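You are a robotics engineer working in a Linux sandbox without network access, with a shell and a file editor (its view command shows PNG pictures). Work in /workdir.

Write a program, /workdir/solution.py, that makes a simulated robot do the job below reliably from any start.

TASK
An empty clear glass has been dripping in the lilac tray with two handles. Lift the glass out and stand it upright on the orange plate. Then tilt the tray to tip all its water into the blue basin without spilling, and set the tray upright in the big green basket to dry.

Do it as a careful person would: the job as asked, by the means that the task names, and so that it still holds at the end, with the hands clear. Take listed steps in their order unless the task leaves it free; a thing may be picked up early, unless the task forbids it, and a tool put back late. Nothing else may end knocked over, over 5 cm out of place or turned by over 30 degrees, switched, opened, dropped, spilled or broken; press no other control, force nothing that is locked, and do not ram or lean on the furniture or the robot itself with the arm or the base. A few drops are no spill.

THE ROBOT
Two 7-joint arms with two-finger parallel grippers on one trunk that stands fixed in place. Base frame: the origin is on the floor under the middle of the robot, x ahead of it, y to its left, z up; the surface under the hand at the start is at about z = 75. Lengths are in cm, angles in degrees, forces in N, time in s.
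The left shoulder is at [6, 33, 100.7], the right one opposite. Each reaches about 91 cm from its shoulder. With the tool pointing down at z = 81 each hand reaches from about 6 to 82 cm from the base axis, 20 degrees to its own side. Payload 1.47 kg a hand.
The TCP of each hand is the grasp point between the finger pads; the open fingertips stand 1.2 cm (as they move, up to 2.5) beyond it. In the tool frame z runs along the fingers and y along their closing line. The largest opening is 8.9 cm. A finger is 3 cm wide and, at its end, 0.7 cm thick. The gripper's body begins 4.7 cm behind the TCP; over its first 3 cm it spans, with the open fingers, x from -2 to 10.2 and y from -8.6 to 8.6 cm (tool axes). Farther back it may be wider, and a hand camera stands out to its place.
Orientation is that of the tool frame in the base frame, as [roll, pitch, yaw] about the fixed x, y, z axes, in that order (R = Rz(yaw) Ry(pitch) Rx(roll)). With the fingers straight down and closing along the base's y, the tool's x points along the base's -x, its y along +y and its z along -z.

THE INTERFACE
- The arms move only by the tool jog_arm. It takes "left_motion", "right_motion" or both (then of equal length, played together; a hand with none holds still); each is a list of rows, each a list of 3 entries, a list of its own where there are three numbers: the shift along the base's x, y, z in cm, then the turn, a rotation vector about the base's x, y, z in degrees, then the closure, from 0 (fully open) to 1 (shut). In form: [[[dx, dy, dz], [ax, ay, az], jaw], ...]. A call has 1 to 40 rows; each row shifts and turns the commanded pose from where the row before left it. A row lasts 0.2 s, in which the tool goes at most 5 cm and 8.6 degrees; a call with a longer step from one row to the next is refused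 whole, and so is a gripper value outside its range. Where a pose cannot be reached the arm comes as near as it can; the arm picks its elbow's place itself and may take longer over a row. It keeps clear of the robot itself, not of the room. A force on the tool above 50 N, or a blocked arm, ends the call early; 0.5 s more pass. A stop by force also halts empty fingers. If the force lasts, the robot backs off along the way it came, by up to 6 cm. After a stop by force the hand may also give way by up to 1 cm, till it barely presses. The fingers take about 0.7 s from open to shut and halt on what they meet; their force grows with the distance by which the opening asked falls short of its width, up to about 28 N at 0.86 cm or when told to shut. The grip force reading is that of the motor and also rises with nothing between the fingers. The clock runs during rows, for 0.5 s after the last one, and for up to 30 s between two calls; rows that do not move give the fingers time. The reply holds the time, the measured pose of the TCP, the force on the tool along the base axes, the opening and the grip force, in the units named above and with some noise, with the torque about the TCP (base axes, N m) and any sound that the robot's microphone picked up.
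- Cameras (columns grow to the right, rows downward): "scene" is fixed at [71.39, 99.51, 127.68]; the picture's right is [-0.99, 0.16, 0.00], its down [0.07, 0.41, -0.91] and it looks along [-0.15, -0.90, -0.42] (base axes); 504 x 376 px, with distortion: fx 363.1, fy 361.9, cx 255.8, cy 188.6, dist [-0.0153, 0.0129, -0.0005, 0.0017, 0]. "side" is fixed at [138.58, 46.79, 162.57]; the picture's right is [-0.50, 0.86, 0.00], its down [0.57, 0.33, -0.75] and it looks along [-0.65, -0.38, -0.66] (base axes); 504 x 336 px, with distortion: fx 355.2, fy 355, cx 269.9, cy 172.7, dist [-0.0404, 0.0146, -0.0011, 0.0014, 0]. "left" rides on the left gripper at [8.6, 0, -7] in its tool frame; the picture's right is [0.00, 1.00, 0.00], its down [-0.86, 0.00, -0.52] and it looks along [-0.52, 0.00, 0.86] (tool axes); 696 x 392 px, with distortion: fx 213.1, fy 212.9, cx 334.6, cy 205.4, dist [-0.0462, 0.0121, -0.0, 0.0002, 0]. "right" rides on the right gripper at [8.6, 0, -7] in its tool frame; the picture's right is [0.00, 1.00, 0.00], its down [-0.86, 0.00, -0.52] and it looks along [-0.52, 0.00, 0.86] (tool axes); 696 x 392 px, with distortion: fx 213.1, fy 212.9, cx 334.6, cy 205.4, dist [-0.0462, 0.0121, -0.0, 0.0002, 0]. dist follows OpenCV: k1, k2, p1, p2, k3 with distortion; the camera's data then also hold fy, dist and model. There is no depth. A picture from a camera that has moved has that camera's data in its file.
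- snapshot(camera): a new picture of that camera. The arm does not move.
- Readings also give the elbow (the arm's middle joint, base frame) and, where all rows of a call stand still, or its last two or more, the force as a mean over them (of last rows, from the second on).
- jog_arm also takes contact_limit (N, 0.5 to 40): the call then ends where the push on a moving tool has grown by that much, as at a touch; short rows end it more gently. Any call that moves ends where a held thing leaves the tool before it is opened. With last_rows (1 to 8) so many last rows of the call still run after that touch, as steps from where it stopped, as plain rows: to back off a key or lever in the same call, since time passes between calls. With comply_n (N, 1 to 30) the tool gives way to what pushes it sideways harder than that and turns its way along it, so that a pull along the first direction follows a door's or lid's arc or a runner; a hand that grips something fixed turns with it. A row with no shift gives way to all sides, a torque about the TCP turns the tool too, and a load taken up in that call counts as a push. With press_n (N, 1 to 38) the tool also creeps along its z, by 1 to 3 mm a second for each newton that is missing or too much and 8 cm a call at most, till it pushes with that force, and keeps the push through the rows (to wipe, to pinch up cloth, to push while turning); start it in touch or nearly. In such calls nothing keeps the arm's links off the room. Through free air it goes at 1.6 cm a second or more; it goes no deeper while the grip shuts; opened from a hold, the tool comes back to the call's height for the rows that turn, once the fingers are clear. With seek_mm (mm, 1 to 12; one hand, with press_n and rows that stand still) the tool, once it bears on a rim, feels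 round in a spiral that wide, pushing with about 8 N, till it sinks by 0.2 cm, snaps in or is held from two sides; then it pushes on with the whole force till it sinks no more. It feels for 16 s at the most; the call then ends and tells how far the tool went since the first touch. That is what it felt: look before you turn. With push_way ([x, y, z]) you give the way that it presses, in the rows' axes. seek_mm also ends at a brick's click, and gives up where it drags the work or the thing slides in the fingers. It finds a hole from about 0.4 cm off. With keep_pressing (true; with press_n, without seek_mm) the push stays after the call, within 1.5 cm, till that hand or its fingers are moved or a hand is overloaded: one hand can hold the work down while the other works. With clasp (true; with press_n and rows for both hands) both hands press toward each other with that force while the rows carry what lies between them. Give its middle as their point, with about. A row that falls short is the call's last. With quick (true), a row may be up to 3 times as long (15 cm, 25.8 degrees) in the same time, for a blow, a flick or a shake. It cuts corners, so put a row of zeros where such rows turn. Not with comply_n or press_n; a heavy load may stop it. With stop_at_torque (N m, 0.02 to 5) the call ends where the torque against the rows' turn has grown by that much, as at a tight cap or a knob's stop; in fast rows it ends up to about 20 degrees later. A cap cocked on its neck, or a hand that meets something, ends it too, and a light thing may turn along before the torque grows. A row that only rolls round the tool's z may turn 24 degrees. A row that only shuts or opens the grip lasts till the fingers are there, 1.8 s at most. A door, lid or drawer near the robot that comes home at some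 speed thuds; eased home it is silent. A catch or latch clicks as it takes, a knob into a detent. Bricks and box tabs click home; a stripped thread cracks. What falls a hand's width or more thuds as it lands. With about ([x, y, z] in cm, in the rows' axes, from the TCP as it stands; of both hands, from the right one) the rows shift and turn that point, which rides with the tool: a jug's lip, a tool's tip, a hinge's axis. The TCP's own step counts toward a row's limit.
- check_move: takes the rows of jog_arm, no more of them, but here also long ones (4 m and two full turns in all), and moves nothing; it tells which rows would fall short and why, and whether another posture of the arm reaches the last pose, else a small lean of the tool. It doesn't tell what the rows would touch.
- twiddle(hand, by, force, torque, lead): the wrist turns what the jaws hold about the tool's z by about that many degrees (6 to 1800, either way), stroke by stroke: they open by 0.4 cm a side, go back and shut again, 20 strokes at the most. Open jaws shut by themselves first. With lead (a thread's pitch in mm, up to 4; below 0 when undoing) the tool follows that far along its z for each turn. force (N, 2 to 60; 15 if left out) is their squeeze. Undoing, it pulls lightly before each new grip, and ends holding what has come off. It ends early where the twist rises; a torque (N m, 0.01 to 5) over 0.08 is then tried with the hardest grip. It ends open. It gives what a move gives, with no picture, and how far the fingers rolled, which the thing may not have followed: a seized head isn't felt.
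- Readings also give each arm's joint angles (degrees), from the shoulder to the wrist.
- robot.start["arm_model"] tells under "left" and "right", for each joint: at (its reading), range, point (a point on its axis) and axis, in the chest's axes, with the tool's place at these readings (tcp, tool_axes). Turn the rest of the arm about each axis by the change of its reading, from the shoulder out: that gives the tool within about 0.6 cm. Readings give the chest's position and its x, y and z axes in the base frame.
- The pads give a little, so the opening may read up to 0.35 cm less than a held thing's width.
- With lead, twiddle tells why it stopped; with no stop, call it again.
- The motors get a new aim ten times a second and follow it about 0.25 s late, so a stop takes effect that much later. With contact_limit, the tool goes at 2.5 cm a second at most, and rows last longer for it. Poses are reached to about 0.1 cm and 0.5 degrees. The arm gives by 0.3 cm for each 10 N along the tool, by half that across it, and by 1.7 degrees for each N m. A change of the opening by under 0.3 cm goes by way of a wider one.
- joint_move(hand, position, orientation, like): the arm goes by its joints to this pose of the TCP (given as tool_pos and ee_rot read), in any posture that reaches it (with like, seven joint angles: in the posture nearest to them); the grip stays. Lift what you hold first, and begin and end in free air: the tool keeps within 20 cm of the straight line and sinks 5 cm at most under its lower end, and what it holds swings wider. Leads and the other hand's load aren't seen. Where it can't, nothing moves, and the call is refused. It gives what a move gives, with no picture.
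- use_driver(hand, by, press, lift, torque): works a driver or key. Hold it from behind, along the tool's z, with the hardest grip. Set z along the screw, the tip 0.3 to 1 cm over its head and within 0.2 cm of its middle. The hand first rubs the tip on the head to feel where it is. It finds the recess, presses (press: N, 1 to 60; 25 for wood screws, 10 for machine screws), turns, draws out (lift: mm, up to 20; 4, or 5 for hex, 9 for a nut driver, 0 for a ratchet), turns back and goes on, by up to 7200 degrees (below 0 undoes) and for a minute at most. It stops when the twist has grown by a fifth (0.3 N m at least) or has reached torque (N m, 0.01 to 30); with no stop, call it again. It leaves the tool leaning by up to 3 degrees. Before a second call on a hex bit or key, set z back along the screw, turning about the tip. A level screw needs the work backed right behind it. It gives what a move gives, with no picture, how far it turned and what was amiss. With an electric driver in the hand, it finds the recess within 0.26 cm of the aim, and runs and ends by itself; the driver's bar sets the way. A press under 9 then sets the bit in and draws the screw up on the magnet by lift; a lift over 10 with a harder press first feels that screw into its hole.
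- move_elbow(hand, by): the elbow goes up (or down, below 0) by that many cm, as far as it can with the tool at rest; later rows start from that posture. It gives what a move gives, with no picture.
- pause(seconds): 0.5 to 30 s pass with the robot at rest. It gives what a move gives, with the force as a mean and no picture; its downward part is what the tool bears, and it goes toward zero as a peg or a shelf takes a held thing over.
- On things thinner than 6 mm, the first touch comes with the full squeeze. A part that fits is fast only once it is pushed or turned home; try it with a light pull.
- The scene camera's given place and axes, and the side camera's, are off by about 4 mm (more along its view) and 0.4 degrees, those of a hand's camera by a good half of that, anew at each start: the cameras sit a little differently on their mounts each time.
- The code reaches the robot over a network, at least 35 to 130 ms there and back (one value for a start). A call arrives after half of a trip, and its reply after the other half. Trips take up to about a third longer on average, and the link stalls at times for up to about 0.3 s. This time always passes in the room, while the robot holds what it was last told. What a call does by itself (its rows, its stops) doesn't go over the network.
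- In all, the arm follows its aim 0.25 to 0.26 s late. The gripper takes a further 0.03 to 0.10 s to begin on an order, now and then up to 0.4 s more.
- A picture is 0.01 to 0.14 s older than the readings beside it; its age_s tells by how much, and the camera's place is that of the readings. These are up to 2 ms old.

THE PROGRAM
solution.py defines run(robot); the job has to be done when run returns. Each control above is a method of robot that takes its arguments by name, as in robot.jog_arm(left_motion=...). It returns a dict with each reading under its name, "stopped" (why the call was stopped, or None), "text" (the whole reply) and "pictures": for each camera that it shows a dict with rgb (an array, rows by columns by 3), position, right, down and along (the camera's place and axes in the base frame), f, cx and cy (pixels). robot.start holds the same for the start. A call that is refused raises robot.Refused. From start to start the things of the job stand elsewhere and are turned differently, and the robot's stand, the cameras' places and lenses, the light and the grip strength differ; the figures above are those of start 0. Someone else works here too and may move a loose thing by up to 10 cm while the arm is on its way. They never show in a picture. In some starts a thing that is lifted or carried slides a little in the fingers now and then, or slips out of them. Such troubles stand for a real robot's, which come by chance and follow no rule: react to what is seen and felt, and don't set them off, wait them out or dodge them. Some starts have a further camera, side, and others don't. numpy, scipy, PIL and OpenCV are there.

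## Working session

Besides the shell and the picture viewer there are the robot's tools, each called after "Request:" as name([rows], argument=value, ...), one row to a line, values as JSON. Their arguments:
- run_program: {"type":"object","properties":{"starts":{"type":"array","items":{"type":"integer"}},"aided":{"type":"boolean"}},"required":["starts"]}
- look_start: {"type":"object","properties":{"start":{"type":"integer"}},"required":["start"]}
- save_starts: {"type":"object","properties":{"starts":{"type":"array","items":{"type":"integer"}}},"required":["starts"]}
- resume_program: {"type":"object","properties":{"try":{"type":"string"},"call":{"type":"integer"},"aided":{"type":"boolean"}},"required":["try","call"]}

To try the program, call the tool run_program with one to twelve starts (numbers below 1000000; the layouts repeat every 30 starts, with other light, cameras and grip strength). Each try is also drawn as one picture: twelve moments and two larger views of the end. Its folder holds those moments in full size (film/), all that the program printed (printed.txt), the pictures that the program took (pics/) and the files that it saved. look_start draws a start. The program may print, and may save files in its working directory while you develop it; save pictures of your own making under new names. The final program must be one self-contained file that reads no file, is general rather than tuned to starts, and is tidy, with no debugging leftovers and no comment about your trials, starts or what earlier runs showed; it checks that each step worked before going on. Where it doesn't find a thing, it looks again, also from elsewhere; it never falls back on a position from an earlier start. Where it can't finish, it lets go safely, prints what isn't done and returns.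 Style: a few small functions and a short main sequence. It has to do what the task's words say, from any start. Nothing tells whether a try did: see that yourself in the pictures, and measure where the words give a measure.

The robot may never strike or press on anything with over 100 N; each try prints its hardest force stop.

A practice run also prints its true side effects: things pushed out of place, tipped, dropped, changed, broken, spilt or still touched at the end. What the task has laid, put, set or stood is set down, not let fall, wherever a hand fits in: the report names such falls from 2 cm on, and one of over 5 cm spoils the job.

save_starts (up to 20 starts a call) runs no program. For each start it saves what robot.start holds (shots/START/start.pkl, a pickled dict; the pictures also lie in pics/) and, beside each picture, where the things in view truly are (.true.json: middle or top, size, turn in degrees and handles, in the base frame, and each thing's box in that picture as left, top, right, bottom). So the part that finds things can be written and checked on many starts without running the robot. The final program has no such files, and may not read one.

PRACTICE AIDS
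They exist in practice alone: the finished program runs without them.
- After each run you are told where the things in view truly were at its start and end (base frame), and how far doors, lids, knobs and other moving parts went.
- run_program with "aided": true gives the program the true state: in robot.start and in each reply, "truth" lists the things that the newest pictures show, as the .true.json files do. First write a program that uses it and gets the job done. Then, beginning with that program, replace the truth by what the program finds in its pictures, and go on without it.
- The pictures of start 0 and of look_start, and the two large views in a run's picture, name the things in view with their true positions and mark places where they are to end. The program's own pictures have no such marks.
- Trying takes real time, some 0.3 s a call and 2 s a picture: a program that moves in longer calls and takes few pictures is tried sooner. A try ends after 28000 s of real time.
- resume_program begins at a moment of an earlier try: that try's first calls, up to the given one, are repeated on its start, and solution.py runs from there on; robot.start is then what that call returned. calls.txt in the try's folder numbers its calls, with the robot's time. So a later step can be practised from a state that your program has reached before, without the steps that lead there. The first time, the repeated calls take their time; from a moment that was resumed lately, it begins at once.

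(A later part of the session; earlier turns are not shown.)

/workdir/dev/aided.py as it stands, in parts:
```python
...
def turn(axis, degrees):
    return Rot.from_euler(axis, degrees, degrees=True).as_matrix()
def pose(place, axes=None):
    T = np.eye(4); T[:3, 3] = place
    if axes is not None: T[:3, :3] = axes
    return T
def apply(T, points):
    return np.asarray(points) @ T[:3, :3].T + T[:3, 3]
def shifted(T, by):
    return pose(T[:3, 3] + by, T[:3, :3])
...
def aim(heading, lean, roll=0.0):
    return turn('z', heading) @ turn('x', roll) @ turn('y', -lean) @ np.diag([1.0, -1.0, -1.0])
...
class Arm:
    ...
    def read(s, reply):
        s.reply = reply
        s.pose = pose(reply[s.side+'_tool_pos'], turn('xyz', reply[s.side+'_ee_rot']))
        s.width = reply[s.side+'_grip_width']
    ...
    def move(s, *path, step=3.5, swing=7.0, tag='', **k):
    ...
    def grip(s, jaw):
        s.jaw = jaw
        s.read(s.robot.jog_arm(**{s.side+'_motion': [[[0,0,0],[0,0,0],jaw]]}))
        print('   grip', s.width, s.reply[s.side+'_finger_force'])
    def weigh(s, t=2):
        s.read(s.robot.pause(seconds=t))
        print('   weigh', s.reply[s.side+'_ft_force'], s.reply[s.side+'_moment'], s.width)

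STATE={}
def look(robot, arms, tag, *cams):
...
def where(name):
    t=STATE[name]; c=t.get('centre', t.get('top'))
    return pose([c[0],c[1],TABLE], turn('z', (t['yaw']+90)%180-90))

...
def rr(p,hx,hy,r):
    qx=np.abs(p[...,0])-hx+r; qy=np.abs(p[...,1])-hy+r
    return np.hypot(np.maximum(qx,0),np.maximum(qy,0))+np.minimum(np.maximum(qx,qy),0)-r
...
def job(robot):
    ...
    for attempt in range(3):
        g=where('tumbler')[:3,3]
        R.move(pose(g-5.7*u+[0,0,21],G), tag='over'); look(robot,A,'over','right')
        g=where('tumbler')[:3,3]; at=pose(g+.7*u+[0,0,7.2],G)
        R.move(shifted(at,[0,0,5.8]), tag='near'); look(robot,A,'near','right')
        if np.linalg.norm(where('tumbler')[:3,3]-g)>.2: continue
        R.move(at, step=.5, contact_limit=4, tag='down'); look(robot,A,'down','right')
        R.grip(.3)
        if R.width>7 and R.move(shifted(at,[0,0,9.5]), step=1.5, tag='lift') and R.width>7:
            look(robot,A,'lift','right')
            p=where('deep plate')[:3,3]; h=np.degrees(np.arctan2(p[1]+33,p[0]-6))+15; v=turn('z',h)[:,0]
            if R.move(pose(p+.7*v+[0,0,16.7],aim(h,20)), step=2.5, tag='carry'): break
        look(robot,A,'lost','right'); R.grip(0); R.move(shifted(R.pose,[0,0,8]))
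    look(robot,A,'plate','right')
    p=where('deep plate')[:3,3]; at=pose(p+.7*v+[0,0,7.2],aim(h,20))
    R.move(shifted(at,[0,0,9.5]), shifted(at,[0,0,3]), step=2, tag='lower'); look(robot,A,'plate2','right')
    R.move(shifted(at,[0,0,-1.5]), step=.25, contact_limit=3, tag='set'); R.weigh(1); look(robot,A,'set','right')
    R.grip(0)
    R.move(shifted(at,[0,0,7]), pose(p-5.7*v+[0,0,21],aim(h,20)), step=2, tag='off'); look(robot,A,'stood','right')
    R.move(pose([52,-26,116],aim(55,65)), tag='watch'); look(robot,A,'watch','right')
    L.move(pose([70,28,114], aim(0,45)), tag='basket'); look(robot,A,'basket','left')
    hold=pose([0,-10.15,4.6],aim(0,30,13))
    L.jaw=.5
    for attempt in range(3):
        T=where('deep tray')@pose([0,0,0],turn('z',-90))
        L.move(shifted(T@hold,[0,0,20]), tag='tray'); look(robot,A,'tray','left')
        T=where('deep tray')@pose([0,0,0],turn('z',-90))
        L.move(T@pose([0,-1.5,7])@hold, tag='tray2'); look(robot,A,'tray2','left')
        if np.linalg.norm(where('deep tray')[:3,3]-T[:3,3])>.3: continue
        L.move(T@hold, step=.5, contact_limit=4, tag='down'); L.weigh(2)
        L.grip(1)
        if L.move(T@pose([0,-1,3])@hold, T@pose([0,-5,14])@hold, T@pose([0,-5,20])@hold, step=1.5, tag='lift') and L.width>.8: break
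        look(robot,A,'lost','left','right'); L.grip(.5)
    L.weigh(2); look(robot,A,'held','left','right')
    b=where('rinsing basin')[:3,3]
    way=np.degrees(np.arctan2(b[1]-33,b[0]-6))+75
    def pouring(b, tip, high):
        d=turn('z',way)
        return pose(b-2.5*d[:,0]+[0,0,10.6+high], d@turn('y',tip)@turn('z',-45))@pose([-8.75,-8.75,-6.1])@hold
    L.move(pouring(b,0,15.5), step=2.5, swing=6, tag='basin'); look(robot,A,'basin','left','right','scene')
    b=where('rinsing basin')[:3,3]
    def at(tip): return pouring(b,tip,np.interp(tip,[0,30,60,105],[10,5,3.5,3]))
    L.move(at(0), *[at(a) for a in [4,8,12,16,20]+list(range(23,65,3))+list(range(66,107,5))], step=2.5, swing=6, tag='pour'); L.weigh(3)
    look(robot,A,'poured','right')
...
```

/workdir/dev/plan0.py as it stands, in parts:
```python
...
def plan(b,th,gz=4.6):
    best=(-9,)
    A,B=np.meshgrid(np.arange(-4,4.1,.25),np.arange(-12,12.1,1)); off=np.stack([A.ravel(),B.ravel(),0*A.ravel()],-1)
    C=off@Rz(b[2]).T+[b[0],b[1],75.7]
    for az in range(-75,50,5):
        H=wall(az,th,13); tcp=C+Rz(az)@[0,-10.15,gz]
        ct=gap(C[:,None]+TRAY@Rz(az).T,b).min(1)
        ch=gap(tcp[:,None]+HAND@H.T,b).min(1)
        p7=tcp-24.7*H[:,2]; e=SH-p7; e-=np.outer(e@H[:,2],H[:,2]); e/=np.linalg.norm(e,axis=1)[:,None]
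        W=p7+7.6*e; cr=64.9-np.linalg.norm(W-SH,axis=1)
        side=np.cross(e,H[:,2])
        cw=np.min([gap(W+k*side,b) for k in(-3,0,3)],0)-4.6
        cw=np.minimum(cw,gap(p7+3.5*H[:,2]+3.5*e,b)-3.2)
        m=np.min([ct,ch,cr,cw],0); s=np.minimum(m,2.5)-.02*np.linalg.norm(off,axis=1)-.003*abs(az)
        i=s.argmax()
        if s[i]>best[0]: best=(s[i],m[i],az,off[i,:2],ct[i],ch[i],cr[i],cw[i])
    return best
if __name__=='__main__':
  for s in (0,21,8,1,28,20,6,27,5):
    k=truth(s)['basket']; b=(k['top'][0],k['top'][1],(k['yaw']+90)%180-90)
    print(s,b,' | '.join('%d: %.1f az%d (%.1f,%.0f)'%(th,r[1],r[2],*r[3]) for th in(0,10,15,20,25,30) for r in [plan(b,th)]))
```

```bash
cd /workdir/dev; sed -i 's/H=wall(az,th,13); tcp=C+Rz(az)@\[0,-10.15,gz\]/H=wall(az,th,20); tcp=C+Rz(az)@[0,-10.05,gz]/; s/m=np.min(\[ct,ch,cr,cw\],0)/m=np.min([ct,ch,2*cr,cw],0)/; s/for th in(0,10,15,20,25,30)/for th in(15,20,25,30,35)/; s/for s in (0,21,8,1,28,20,6,27,5)/for s in (0,21,8,28,27,5)/' plan0.py; python3 plan0.py; cd ../runs; grep -h " l " 008_start6/trace.txt | sed 's/F \[[^]]*\]//' | cut -c1-130 | tail -14; grep -h " l \(in\|pour\|down\)" 008_start*/trace.txt | sed 's/F \[[^]]*\]//' | cut -c1-130 | awk '{print $3, $0}' | sort | sed 's/.*err/err/' | paste - - - | cut -c1-250
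```

```text
0 (93.5, 27.9, -5.0) 15: 0.6 az-45 (0.2,1) | 20: 0.7 az-35 (-0.2,3) | 25: 1.0 az-30 (0.0,4) | 30: 0.9 az-20 (-1.0,3) | 35: 0.1 az-10 (-2.2,0)
21 (93.9, 29.5, -13.0) 15: 1.0 az-45 (0.0,-4) | 20: 1.4 az-40 (0.0,0) | 25: 1.4 az-35 (0.0,0) | 30: 0.9 az-25 (-1.0,-1) | 35: -0.0 az-15 (-2.0,-4)
8 (92.4, 23.4, 7.0) 15: 0.5 az-35 (0.2,7) | 20: 0.4 az-30 (0.5,6) | 25: 0.7 az-20 (0.0,8) | 30: 0.8 az-15 (0.2,8) | 35: 0.3 az0 (-2.0,10)
28 (94.7, 38.1, -17.0) 15: 1.3 az-45 (0.0,-1) | 20: 1.7 az-35 (-0.2,-3) | 25: 1.5 az-35 (-0.5,-3) | 30: 0.8 az-40 (0.2,0) | 35: -0.1 az-45 (1.0,1)
27 (91.3, 36.7, 86.0) 15: 1.9 az-75 (0.0,0) | 20: 1.9 az-75 (0.0,0) | 25: 1.8 az-75 (0.0,2) | 30: 1.5 az-75 (0.0,3) | 35: 1.0 az-75 (0.8,3)
5 (85.0, 20.0, 0.0) 15: 1.9 az-15 (-0.2,7) | 20: 2.2 az-15 (0.0,3) | 25: 1.9 az-15 (-0.2,0) | 30: 1.4 az-15 (-0.5,-3) | 35: 0.6 az-5 (-1.8,-4)
  4.2 l park [ 45.19  36.19 114.01] err 0.27 0.2  w 8.91 q [18, -31, -34, 123, 22, 72, -78]  []
 36.2 l basket [ 70.    28.22 114.07] err 0.23 0.4  w 8.91 q [10, 2, -5, 106, -7, 27, 9]  []
 39.5 l tray [44.81 -2.89 99.67] err 0.14 0.7  w 4.4 q [39, -6, 1, 130, 30, 32, -76]  []
 41.7 l tray2 [43.42 -2.7  86.63] err 0.31 0.3  w 4.4 q [41, 6, 4, 136, 59, 14, -104]  []
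 45.5 l down [45.05 -3.03 79.54] err 0.21 0.3  w 4.4 q [39, 20, 7, 129, 81, 10, -128]  []
 52.8 l lift [39.96 -2.76 99.66] err 0.27 0.5  w 1.39 q [39, -14, 4, 137, 30, 30, -73]  []
 60.3 l basin [40.42  7.98 99.67] err 0.30 0.3  w 1.36 q [-27, -26, 70, 125, -9, 64, 68]  []
 67.5 l pour [ 47.93  30.36 107.9 ] err 0.41 0.1  w 1.36 q [-19, 10, -10, 110, 60, 112, 1]  []
 77.1 l back [40.38  7.96 99.63] err 0.26 0.3  w 1.36 q [-23, -23, 68, 125, -12, 64, 71]  []
 83.7 l above [77.6  33.44 99.86] err 0.41 0.5  w 1.36 q [-23, 40, 25, 66, 13, 60, -90]  []
 91.5 l in [80.33 33.62 84.27] err 0.35 0.2  w 1.36 q [-22, 55, 24, 67, 13, 46, -96]  []
 95.9 l set [80.36 33.63 80.19] err 1.44 0.6  w 1.45 q [-22, 59, 24, 68, 13, 41, -98] stopped in row 18 (left hand): the force on 
103.2 l out [77.36 33.41 96.19] err 0.12 0.4  w 2.83 q [-25, 41, 26, 73, 14, 54, -92]  []
106.1 l done [ 76.15  35.36 106.  ] err 0.08 0.9  w 2.83 q [-2, 17, 0, 101, 7, 18, -8]  []
err 0.21 0.3  w 4.4 q [52, 20, -7, 129, 86, 15, -130]  []	err 0.06 0.1  w 4.42 q [32, 20, 14, 129, 80, 9, -128]  []	err 0.20 0.4  w 4.43 q [64, 14, -31, 139, 88, 24, -141]  []
err 0.28 0.2  w 4.41 q [39, 24, 1, 122, 74, 15, -124]  []	err 0.12 0.3  w 4.43 q [25, 17, 4, 132, 77, 20, -136]  []	err 0.11 0.4  w 4.42 q [62, 17, -24, 134, 89, 22, -136]  []
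err 0.13 0.2  w 4.38 q [54, 20, -9, 129, 87, 15, -130]  []	err 0.13 0.4  w 4.45 q [42, 20, 2, 129, 84, 12, -129]  []	err 0.21 0.3  w 4.4 q [39, 20, 7, 129, 81, 10, -128]  []
err 0.23 0.4  w 4.38 q [49, 16, -10, 134, 86, 18, -135]  []	err 0.22 0.5  w 4.48 q [67, 17, -29, 134, 90, 23, -137]  []	err 0.27 0.3  w 4.44 q [57, 21, -12, 128, 88, 16, -130]  []
err 0.30 0.5  w 1.35 q [2, 62, 33, 59, -60, 44, 30]  []	err 0.12 0.2  w 1.36 q [-142, -62, 146, 63, 22, 32, -5]  []	err 0.10 0.4  w 1.35 q [-19, 64, 52, 70, -78, 46, 31]  []
err 0.29 0.3  w 1.39 q [-153, -68, 147, 52, 28, 36, -16]  []	err 0.25 0.4  w 1.37 q [8, 71, 18, 39, -38, 44, 13]  []	err 0.23 0.4  w 1.39 q [-4, 58, 31, 66, -58, 39, 28]  []
err 0.29 0.5  w 1.4 q [-5, 76, 45, 38, -64, 48, 12]  []	err 0.35 0.2  w 1.36 q [-22, 55, 24, 67, 13, 46, -96]  []	err 0.20 0.1  w 1.37 q [-13, 58, 29, 67, -51, 33, 15]  []
err 0.17 0.3  w 1.36 q [-12, 64, 50, 65, -76, 48, 32]  []	err 0.28 0.4  w 1.37 q [-8, 61, 40, 67, -67, 42, 31]  []	err 0.33 0.2  w 1.37 q [3, 62, 30, 59, -58, 42, 30]  []
err 0.07 0.2  w 1.35 q [-16, 14, -17, 105, 63, 112, 2]  []	err 0.28 0.6  w 1.36 q [-21, 6, -9, 114, 59, 111, 1]  []	err 0.13 0.3  w 1.39 q [-44, 13, -5, 106, 61, 110, 3]  []
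err 0.37 0.7  w 1.37 q [-21, 24, -11, 91, 66, 112, 7]  []	err 0.07 0.2  w 1.39 q [-84, 49, 69, 88, 31, 85, 28]  []	err 0.21 0.3  w 1.39 q [-34, 25, 6, 90, 63, 107, 10]  []
err 0.15 0.4  w 1.4 q [-25, 12, -8, 108, 62, 110, 2]  []	err 0.41 0.1  w 1.36 q [-19, 10, -10, 110, 60, 112, 1]  []	err 0.22 0.2  w 1.37 q [-18, 14, -17, 106, 64, 112, 2]  []
err 0.34 0.3  w 1.36 q [-32, 13, -2, 106, 61, 110, 4]  []	err 0.11 0.3  w 1.37 q [-26, 12, -19, 108, 62, 113, 1]  []	err 0.28 0.4  w 1.37 q [-21, 16, -21, 103, 65, 113, 3]  []
```

```bash
cd /workdir; python3 - <<'E'
s=open('dev/aided.py').read()
s=s.replace("hold=pose([0,-10.15,4.6],aim(0,30,13))","hold=pose([0,-10.05,4.6],aim(0,25,19))")
s=s.replace("T@pose([0,-1.5,7])@hold","T@pose([0,-2.2,7])@hold")
s=s.replace("T@pose([0,-5,14])@hold, T@pose([0,-5,20])@hold","T@pose([0,-4,12])@hold, T@pose([0,-4,18])@hold, T@pose([0,0,20])@hold")
s=s.replace("b[0]-6))+75","b[0]-6))+90").replace("[10,5,3.5,3]","[15.5,6.5,3.5,3]")
s=s.replace("shifted(at,[0,0,9.5]), step=1.5, tag='lift'","shifted(at,[0,0,7.3]), step=1.5, tag='lift'")
s=s.replace("""            if R.move(pose(p+.7*v+[0,0,16.7],aim(h,20)), step=2.5, tag='carry'): break""",
"""            path=[]; T=where('deep tray'); n=int(np.linalg.norm(p-g)/1.5)
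            C=np.array([g+(p-g)*k/n for k in range(1,n+1)])
            need=np.maximum(np.where(rr(apply(np.linalg.inv(T),C),11,12.1,4)<4.5,7.3,1.2), np.where(np.linalg.norm(C-p,axis=1)<15.7,4.2,1.2))
            for k in range(n):
                z=np.max(need-1.5*np.abs(np.arange(n)-k)); hh=65+(h-65)*(k+1)/n
                path.append(pose(C[k]+.7*turn('z',hh)[:,0]+[0,0,7.2+z],aim(hh,20)))
            if R.move(*path, step=2.5, tag='carry'): break""")
s=s.replace("R.move(shifted(at,[0,0,9.5]), shifted(at,[0,0,3]), step=2, tag='lower'); look(robot,A,'plate2','right')","R.move(shifted(at,[0,0,2.5]), step=2, tag='lower')")
s=s.replace("""        look(robot,A,'lost','right'); R.grip(0); R.move(shifted(R.pose,[0,0,8]))""","""        look(robot,A,'lost','right'); R.grip(0); R.move(shifted(R.pose,[0,0,14])); R.weigh(3); look(robot,A,'lost2','right','left','scene')
        if STATE['tumbler']['tilt']>20: return""")
open('dev/aided.py','w').write(s)
E
cp dev/aided.py solution.py; cat > dev/summ.sh <<'E'
cd /workdir/runs; grep MOVED $1*/trace.txt
for d in $(ls -d $1* | sort -V); do echo -n "${d#*_}: "; grep "see \(over\|near\|lift\|plate \|set\|lost\)" $d/trace.txt | sed 's/tray \[.*//; s/see//; s/glass//' | awk '{ if ($1 ~ /lost/) printf " %s %s%s%s %s", $1,$2,$3,$4,$5; else if ($1=="over"||$1=="near") printf " %s%s", $2,$3; else printf " %s %s", $4,$5}'; echo -n " |"; grep "see \(held\|basin\|poured\|above\|in \|done\)" $d/trace.txt | awk '{printf " %s", $NF}'; grep " l \(down\|in\) " $d/trace.txt | sed 's/.* q \(\[[^]]*\]\).*/ \1/; s/, /,/g' | tr -d '\n'; grep -v " set " $d/trace.txt | grep stopped | sed 's/\[[^]]*\]//g' | cut -c1-120 | tr -d '\n'; echo; done
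E
```

```text
(no output)
```

Request:
run_program(starts=[13,14,15,16,17,18,19,20,21,22,23,7], aided=true)

```text
start 13: the program ran to its end; ended at 102 s after 57 calls; force stops 0; side effects: none; picture: runs/009_start13/film.png
truly, at the start (base frame, cm): tumbler middle [55.0, -3.0, 80.0], turned -90.0 degrees; deep plate middle [61.3, -33.7, 76.5], turned 104.0 degrees; deep tray middle [55.0, -3.0, 78.1], turned 0.0 degrees; rinsing basin middle [43.5, 36.5, 80.3], turned 88.0 degrees; basket top [85.0, 20.0, 75.7], turned 0.0 degrees; enamel mug middle [40.0, -36.5, 79.0], turned -90.0 degrees
truly, at the end (base frame, cm): tumbler middle [61.4, -33.6, 80.0], turned -141.0 degrees; deep plate middle [61.3, -33.7, 76.5], turned 104.0 degrees; deep tray middle [85.2, 20.6, 78.8], turned 75.0 degrees; rinsing basin middle [43.5, 36.5, 80.3], turned 88.0 degrees; basket top [85.0, 20.0, 75.7], turned 0.0 degrees; dish basket middle [85.0, 20.0, 83.3], turned 0.0 degrees; enamel mug middle [40.0, -36.5, 79.0], turned -90.0 degrees

start 14: the program ran to its end; ended at 101 s after 57 calls; force stops 0; side effects: none; picture: runs/009_start14/film.png
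truly, at the start (base frame, cm): tumbler middle [55.0, -3.0, 80.0], turned -90.0 degrees; deep plate middle [63.8, -41.7, 76.5], turned -169.0 degrees; deep tray middle [55.0, -3.0, 78.1], turned 0.0 degrees; rinsing basin middle [42.4, 37.6, 80.3], turned 117.0 degrees; basket top [85.0, 20.0, 75.7], turned 0.0 degrees
truly, at the end (base frame, cm): tumbler middle [63.7, -41.7, 80.0], turned -148.0 degrees; deep plate middle [63.8, -41.7, 76.5], turned -169.0 degrees; deep tray middle [85.3, 20.6, 78.8], turned 75.0 degrees; rinsing basin middle [42.4, 37.6, 80.3], turned 117.0 degrees; basket top [85.0, 20.0, 75.7], turned 0.0 degrees; dish basket middle [85.0, 20.0, 83.3], turned 0.0 degrees; enamel mug middle [40.0, -36.5, 79.0], turned -90.0 degrees

start 15: the program ran to its end; ended at 103 s after 57 calls; force stops 0; side effects: none; picture: runs/009_start15/film.png
truly, at the start (base frame, cm): tumbler middle [55.0, -3.0, 80.0], turned -90.0 degrees; deep plate middle [62.7, -32.4, 76.5], turned -57.0 degrees; deep tray middle [55.0, -3.0, 78.1], turned 0.0 degrees; rinsing basin middle [47.6, 39.5, 80.3], turned 114.0 degrees; basket top [90.2, 26.4, 75.7], turned -175.0 degrees; enamel mug middle [40.0, -36.5, 79.0], turned -90.0 degrees
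truly, at the end (base frame, cm): tumbler middle [62.8, -32.4, 80.0], turned -139.0 degrees; deep plate middle [62.7, -32.4, 76.5], turned -57.0 degrees; deep tray middle [89.6, 32.1, 78.8], turned 75.0 degrees; rinsing basin middle [47.6, 39.5, 80.3], turned 114.0 degrees; basket top [90.2, 26.4, 75.7], turned -175.0 degrees; dish basket middle [90.2, 26.4, 83.3], turned -175.0 degrees; enamel mug middle [40.0, -36.5, 79.0], turned -90.0 degrees

start 16: the program ran to its end; ended at 106 s after 57 calls; force stops 0; side effects: none; picture: runs/009_start16/film.png
truly, at the start (base frame, cm): tumbler middle [60.0, 2.0, 80.0], turned -90.0 degrees; deep plate middle [63.8, -39.9, 76.5], turned -176.0 degrees; deep tray middle [60.0, 2.0, 78.1], turned 0.0 degrees; rinsing basin middle [47.4, 41.6, 80.3], turned 108.0 degrees; basket top [90.0, 25.0, 75.7], turned 0.0 degrees
truly, at the end (base frame, cm): tumbler middle [63.7, -39.9, 80.0], turned -147.0 degrees; deep plate middle [63.8, -39.9, 76.5], turned -176.0 degrees; deep tray middle [90.5, 26.7, 78.8], turned 70.0 degrees; rinsing basin middle [47.4, 41.6, 80.3], turned 108.0 degrees; basket top [90.0, 25.0, 75.7], turned 0.0 degrees; dish basket middle [90.0, 25.0, 83.3], turned 0.0 degrees; enamel mug middle [45.0, -31.5, 79.0], turned -90.0 degrees

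start 17: the program ran to its end; ended at 117 s after 68 calls; force stops 0; side effects: spilled 33 ml or g; something was spilt; picture: runs/009_start17/film.png
truly, at the start (base frame, cm): tumbler middle [55.0, -3.0, 80.0], turned -90.0 degrees; deep plate middle [60.5, -35.8, 76.5], turned -178.0 degrees; deep tray middle [55.0, -3.0, 78.1], turned 0.0 degrees; rinsing basin middle [41.0, 26.5, 80.3], turned 1.0 degrees; basket top [80.5, 39.4, 75.7], turned -3.0 degrees
truly, at the end (base frame, cm): tumbler middle [60.5, -35.7, 80.0], turned -143.0 degrees; deep plate middle [60.5, -35.8, 76.5], turned -178.0 degrees; deep tray middle [80.5, 40.2, 78.8], turned 100.0 degrees; rinsing basin middle [41.0, 26.5, 80.3], turned 1.0 degrees; basket top [80.5, 39.4, 75.7], turned -3.0 degrees; dish basket middle [80.5, 39.4, 83.3], turned -3.0 degrees; enamel mug middle [40.0, -36.5, 79.0], turned -90.0 degrees

start 18: the program ran to its end; ended at 102 s after 57 calls; force stops 0; side effects: none; picture: runs/009_start18/film.png
truly, at the start (base frame, cm): tumbler middle [55.0, -3.0, 80.0], turned -90.0 degrees; deep plate middle [66.3, -37.8, 76.5], turned -68.0 degrees; deep tray middle [55.0, -3.0, 78.1], turned 0.0 degrees; rinsing basin middle [39.0, 34.8, 80.3], turned 177.0 degrees; basket top [86.3, 25.7, 75.7], turned 180.0 degrees
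truly, at the end (base frame, cm): tumbler middle [66.3, -37.8, 80.0], turned -145.0 degrees; deep plate middle [66.3, -37.8, 76.5], turned -68.0 degrees; deep tray middle [86.4, 26.6, 78.8], turned 75.0 degrees; rinsing basin middle [39.0, 34.8, 80.3], turned 177.0 degrees; basket top [86.3, 25.7, 75.7], turned 180.0 degrees; dish basket middle [86.3, 25.7, 83.3], turned 180.0 degrees; enamel mug middle [40.0, -36.5, 79.0], turned -90.0 degrees

start 19: the program ran to its end; ended at 104 s after 57 calls; force stops 0; side effects: none; picture: runs/009_start19/film.png
truly, at the start (base frame, cm): tumbler middle [55.0, 7.0, 80.0], turned -90.0 degrees; deep plate middle [61.3, -22.7, 76.5], turned -143.0 degrees; deep tray middle [55.0, 7.0, 78.1], turned 0.0 degrees; rinsing basin middle [43.2, 47.5, 80.3], turned -110.0 degrees; basket top [89.1, 32.8, 75.7], turned 7.0 degrees; enamel mug middle [40.0, -26.5, 79.0], turned -90.0 degrees
truly, at the end (base frame, cm): tumbler middle [61.3, -22.7, 80.0], turned -129.0 degrees; deep plate middle [61.3, -22.7, 76.5], turned -143.0 degrees; deep tray middle [88.7, 35.5, 78.8], turned 80.0 degrees; rinsing basin middle [43.2, 47.5, 80.3], turned -110.0 degrees; basket top [89.1, 32.8, 75.7], turned 7.0 degrees; dish basket middle [89.1, 32.8, 83.3], turned 7.0 degrees; enamel mug middle [40.0, -26.5, 79.0], turned -90.0 degrees

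start 20: the program ran to its end; ended at 101 s after 57 calls; force stops 0; side effects: none; picture: runs/009_start20/film.png
truly, at the start (base frame, cm): tumbler middle [55.0, -3.0, 80.0], turned -90.0 degrees; deep plate middle [62.4, -39.7, 76.5], turned -78.0 degrees; deep tray middle [55.0, -3.0, 78.1], turned 0.0 degrees; rinsing basin middle [45.6, 30.4, 80.3], turned -25.0 degrees; basket top [91.3, 32.5, 75.7], turned -6.0 degrees; enamel mug middle [40.0, -36.5, 79.0], turned -90.0 degrees
truly, at the end (base frame, cm): tumbler middle [62.4, -39.6, 80.0], turned -147.0 degrees; deep plate middle [62.4, -39.7, 76.5], turned -78.0 degrees; deep tray middle [91.6, 33.1, 78.8], turned 65.0 degrees; rinsing basin middle [45.6, 30.4, 80.3], turned -25.0 degrees; basket top [91.3, 32.5, 75.7], turned -6.0 degrees; dish basket middle [91.3, 32.5, 83.3], turned -6.0 degrees; enamel mug middle [40.0, -36.5, 79.0], turned -90.0 degrees

start 21: the program ran to its end; ended at 106 s after 57 calls; force stops 0; side effects: none; picture: runs/009_start21/film.png
truly, at the start (base frame, cm): tumbler middle [55.0, 2.0, 80.0], turned -90.0 degrees; deep plate middle [68.1, -40.9, 76.5], turned 4.0 degrees; deep tray middle [55.0, 2.0, 78.1], turned 0.0 degrees; rinsing basin middle [48.2, 33.4, 80.3], turned 175.0 degrees; basket top [93.9, 29.5, 75.7], turned 167.0 degrees
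truly, at the end (base frame, cm): tumbler middle [68.0, -41.0, 80.0], turned -147.0 degrees; deep plate middle [68.1, -40.9, 76.5], turned 4.0 degrees; deep tray middle [93.8, 29.1, 78.8], turned 59.0 degrees; rinsing basin middle [48.2, 33.4, 80.3], turned 175.0 degrees; basket top [93.9, 29.5, 75.7], turned 167.0 degrees; dish basket middle [93.9, 29.5, 83.3], turned 167.0 degrees; enamel mug middle [40.0, -31.5, 79.0], turned -90.0 degrees

start 22: the program ran to its end; ended at 99 s after 57 calls; force stops 0; side effects: none; picture: runs/009_start22/film.png
truly, at the start (base frame, cm): tumbler middle [60.0, 2.0, 80.0], turned -90.0 degrees; deep plate middle [70.2, -31.6, 76.5], turned 45.0 degrees; deep tray middle [60.0, 2.0, 78.1], turned 0.0 degrees; rinsing basin middle [49.9, 35.1, 80.3], turned 67.0 degrees; basket top [90.0, 25.0, 75.7], turned 0.0 degrees; enamel mug middle [45.0, -31.5, 79.0], turned -90.0 degrees
truly, at the end (base frame, cm): tumbler middle [70.2, -31.5, 80.0], turned -139.0 degrees; deep plate middle [70.2, -31.6, 76.5], turned 45.0 degrees; deep tray middle [90.2, 26.5, 78.8], turned 70.0 degrees; rinsing basin middle [49.9, 35.1, 80.3], turned 67.0 degrees; basket top [90.0, 25.0, 75.7], turned 0.0 degrees; dish basket middle [90.0, 25.0, 83.3], turned 0.0 degrees; enamel mug middle [45.0, -31.5, 79.0], turned -90.0 degrees

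start 23: the program ran to its end; ended at 100 s after 57 calls; force stops 0; side effects: none; picture: runs/009_start23/film.png
truly, at the start (base frame, cm): tumbler middle [55.0, -3.0, 80.0], turned -90.0 degrees; deep plate middle [61.5, -40.3, 76.5], turned 79.0 degrees; deep tray middle [55.0, -3.0, 78.1], turned 0.0 degrees; rinsing basin middle [45.9, 35.7, 80.3], turned -80.0 degrees; basket top [88.6, 29.1, 75.7], turned -176.0 degrees
truly, at the end (base frame, cm): tumbler middle [61.5, -40.4, 80.0], turned -147.0 degrees; deep plate middle [61.5, -40.3, 76.5], turned 79.0 degrees; deep tray middle [89.2, 29.6, 78.8], turned 73.0 degrees; rinsing basin middle [45.9, 35.7, 80.3], turned -80.0 degrees; basket top [88.6, 29.1, 75.7], turned -176.0 degrees; dish basket middle [88.6, 29.1, 83.3], turned -176.0 degrees; enamel mug middle [40.0, -36.5, 79.0], turned -90.0 degrees

start 7: the program ran to its end; ended at 105 s after 57 calls; force stops 0; side effects: none; picture: runs/009_start7/film.png
truly, at the start (base frame, cm): tumbler middle [55.0, -3.0, 80.0], turned -90.0 degrees; deep plate middle [66.7, -34.4, 76.5], turned -35.0 degrees; deep tray middle [55.0, -3.0, 78.1], turned 0.0 degrees; rinsing basin middle [43.6, 39.6, 80.3], turned 81.0 degrees; basket top [85.0, 20.0, 75.7], turned 0.0 degrees
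truly, at the end (base frame, cm): tumbler middle [66.4, -34.3, 80.0], turned -141.0 degrees; deep plate middle [66.7, -34.4, 76.5], turned -35.0 degrees; deep tray middle [85.5, 20.6, 78.8], turned 74.0 degrees; rinsing basin middle [43.6, 39.6, 80.3], turned 81.0 degrees; basket top [85.0, 20.0, 75.7], turned 0.0 degrees; dish basket middle [85.0, 20.0, 83.3], turned 0.0 degrees; enamel mug middle [40.0, -36.5, 79.0], turned -90.0 degrees
```

```bash
bash /workdir/dev/summ.sh 009
```

```text
start7:  [55.0,-3.0, [55.0,-3.0, 87.3] 0 84.3] 0 80.0] 0 | 1 1 106 3 3 0 [50,21,-1,128,90,4,-134] [20,63,1,49,-29,46,18]
start13:  [55.0,-3.0, [55.0,-3.0, 87.2] 0 84.1] 0 80.0] 0 | 1 2 107 2 2 0 [38,21,13,128,86,-1,-132] [17,63,8,49,-37,48,20]
start14:  [55.0,-3.0, [55.0,-3.0, 87.3] 0 84.3] 0 80.0] 0 | 1 2 107 2 2 0 [34,21,16,129,83,-2,-130] [15,63,12,50,-40,48,21]
start15:  [55.0,-3.0, [55.0,-3.0, 87.2] 0 84.2] 0 80.0] 0 | 1 2 107 6 6 0 [42,21,8,128,88,0,-134] [9,68,5,42,-28,46,6]
start16:  [60.0,2.0, [60.0,2.0, 87.2] 0 84.1] 0 80.0] 0 | 2 2 107 2 2 0 [24,22,17,129,73,3,-129] [10,73,17,33,-39,51,5]
start17:  [55.0,-3.0, [55.0,-3.0, 87.3] 0 84.1] 0 80.0] 0 lost [60.5,-35.7,80.0] 0 | 1 1 107 3 3 0 [31,22,20,129,80,-3,-128] [23,16,25,136,-96,14,66] [0,57,15,60,-47,53,38] 51.0 l lift  err 0.33 0.2 F  w 0.0 q  stopped in row 17 (left hand): the held thing left the tool; the commanded pose i
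start18:  [55.0,-3.0, [55.0,-3.0, 87.3] 0 84.1] 0 80.0] 0 | 1 1 106 1 1 0 [44,21,6,128,89,1,-134] [12,60,7,55,-34,43,16]
start19:  [55.0,7.0, [55.0,7.0, 87.3] 0 84.2] 0 80.0] 0 | 4 4 109 4 4 0 [81,16,-43,140,98,18,-146] [3,70,18,39,-43,51,13]
start20:  [55.0,-3.0, [55.0,-3.0, 87.2] 0 84.1] 0 80.0] 0 | 1 2 108 6 6 0 [24,22,27,130,76,-6,-125] [1,64,16,51,-36,40,-3]
start21:  [55.0,2.0, [55.0,2.0, 87.3] 0 84.0] 9 80.4] 8 | 4 4 107 8 8 0 [59,17,-16,134,96,10,-143] [6,73,16,34,-31,45,-12]
start22:  [60.0,2.0, [60.0,2.0, 87.3] 0 84.2] 0 80.0] 0 | 2 2 107 2 2 0 [36,21,4,128,79,7,-132] [11,69,9,40,-31,46,5]
start23:  [55.0,-3.0, [55.0,-3.0, 87.2] 0 84.1] 0 80.0] 0 | 2 2 105 5 5 0 [17,23,33,134,54,-9,-106] [5,67,20,44,-45,49,14]
```

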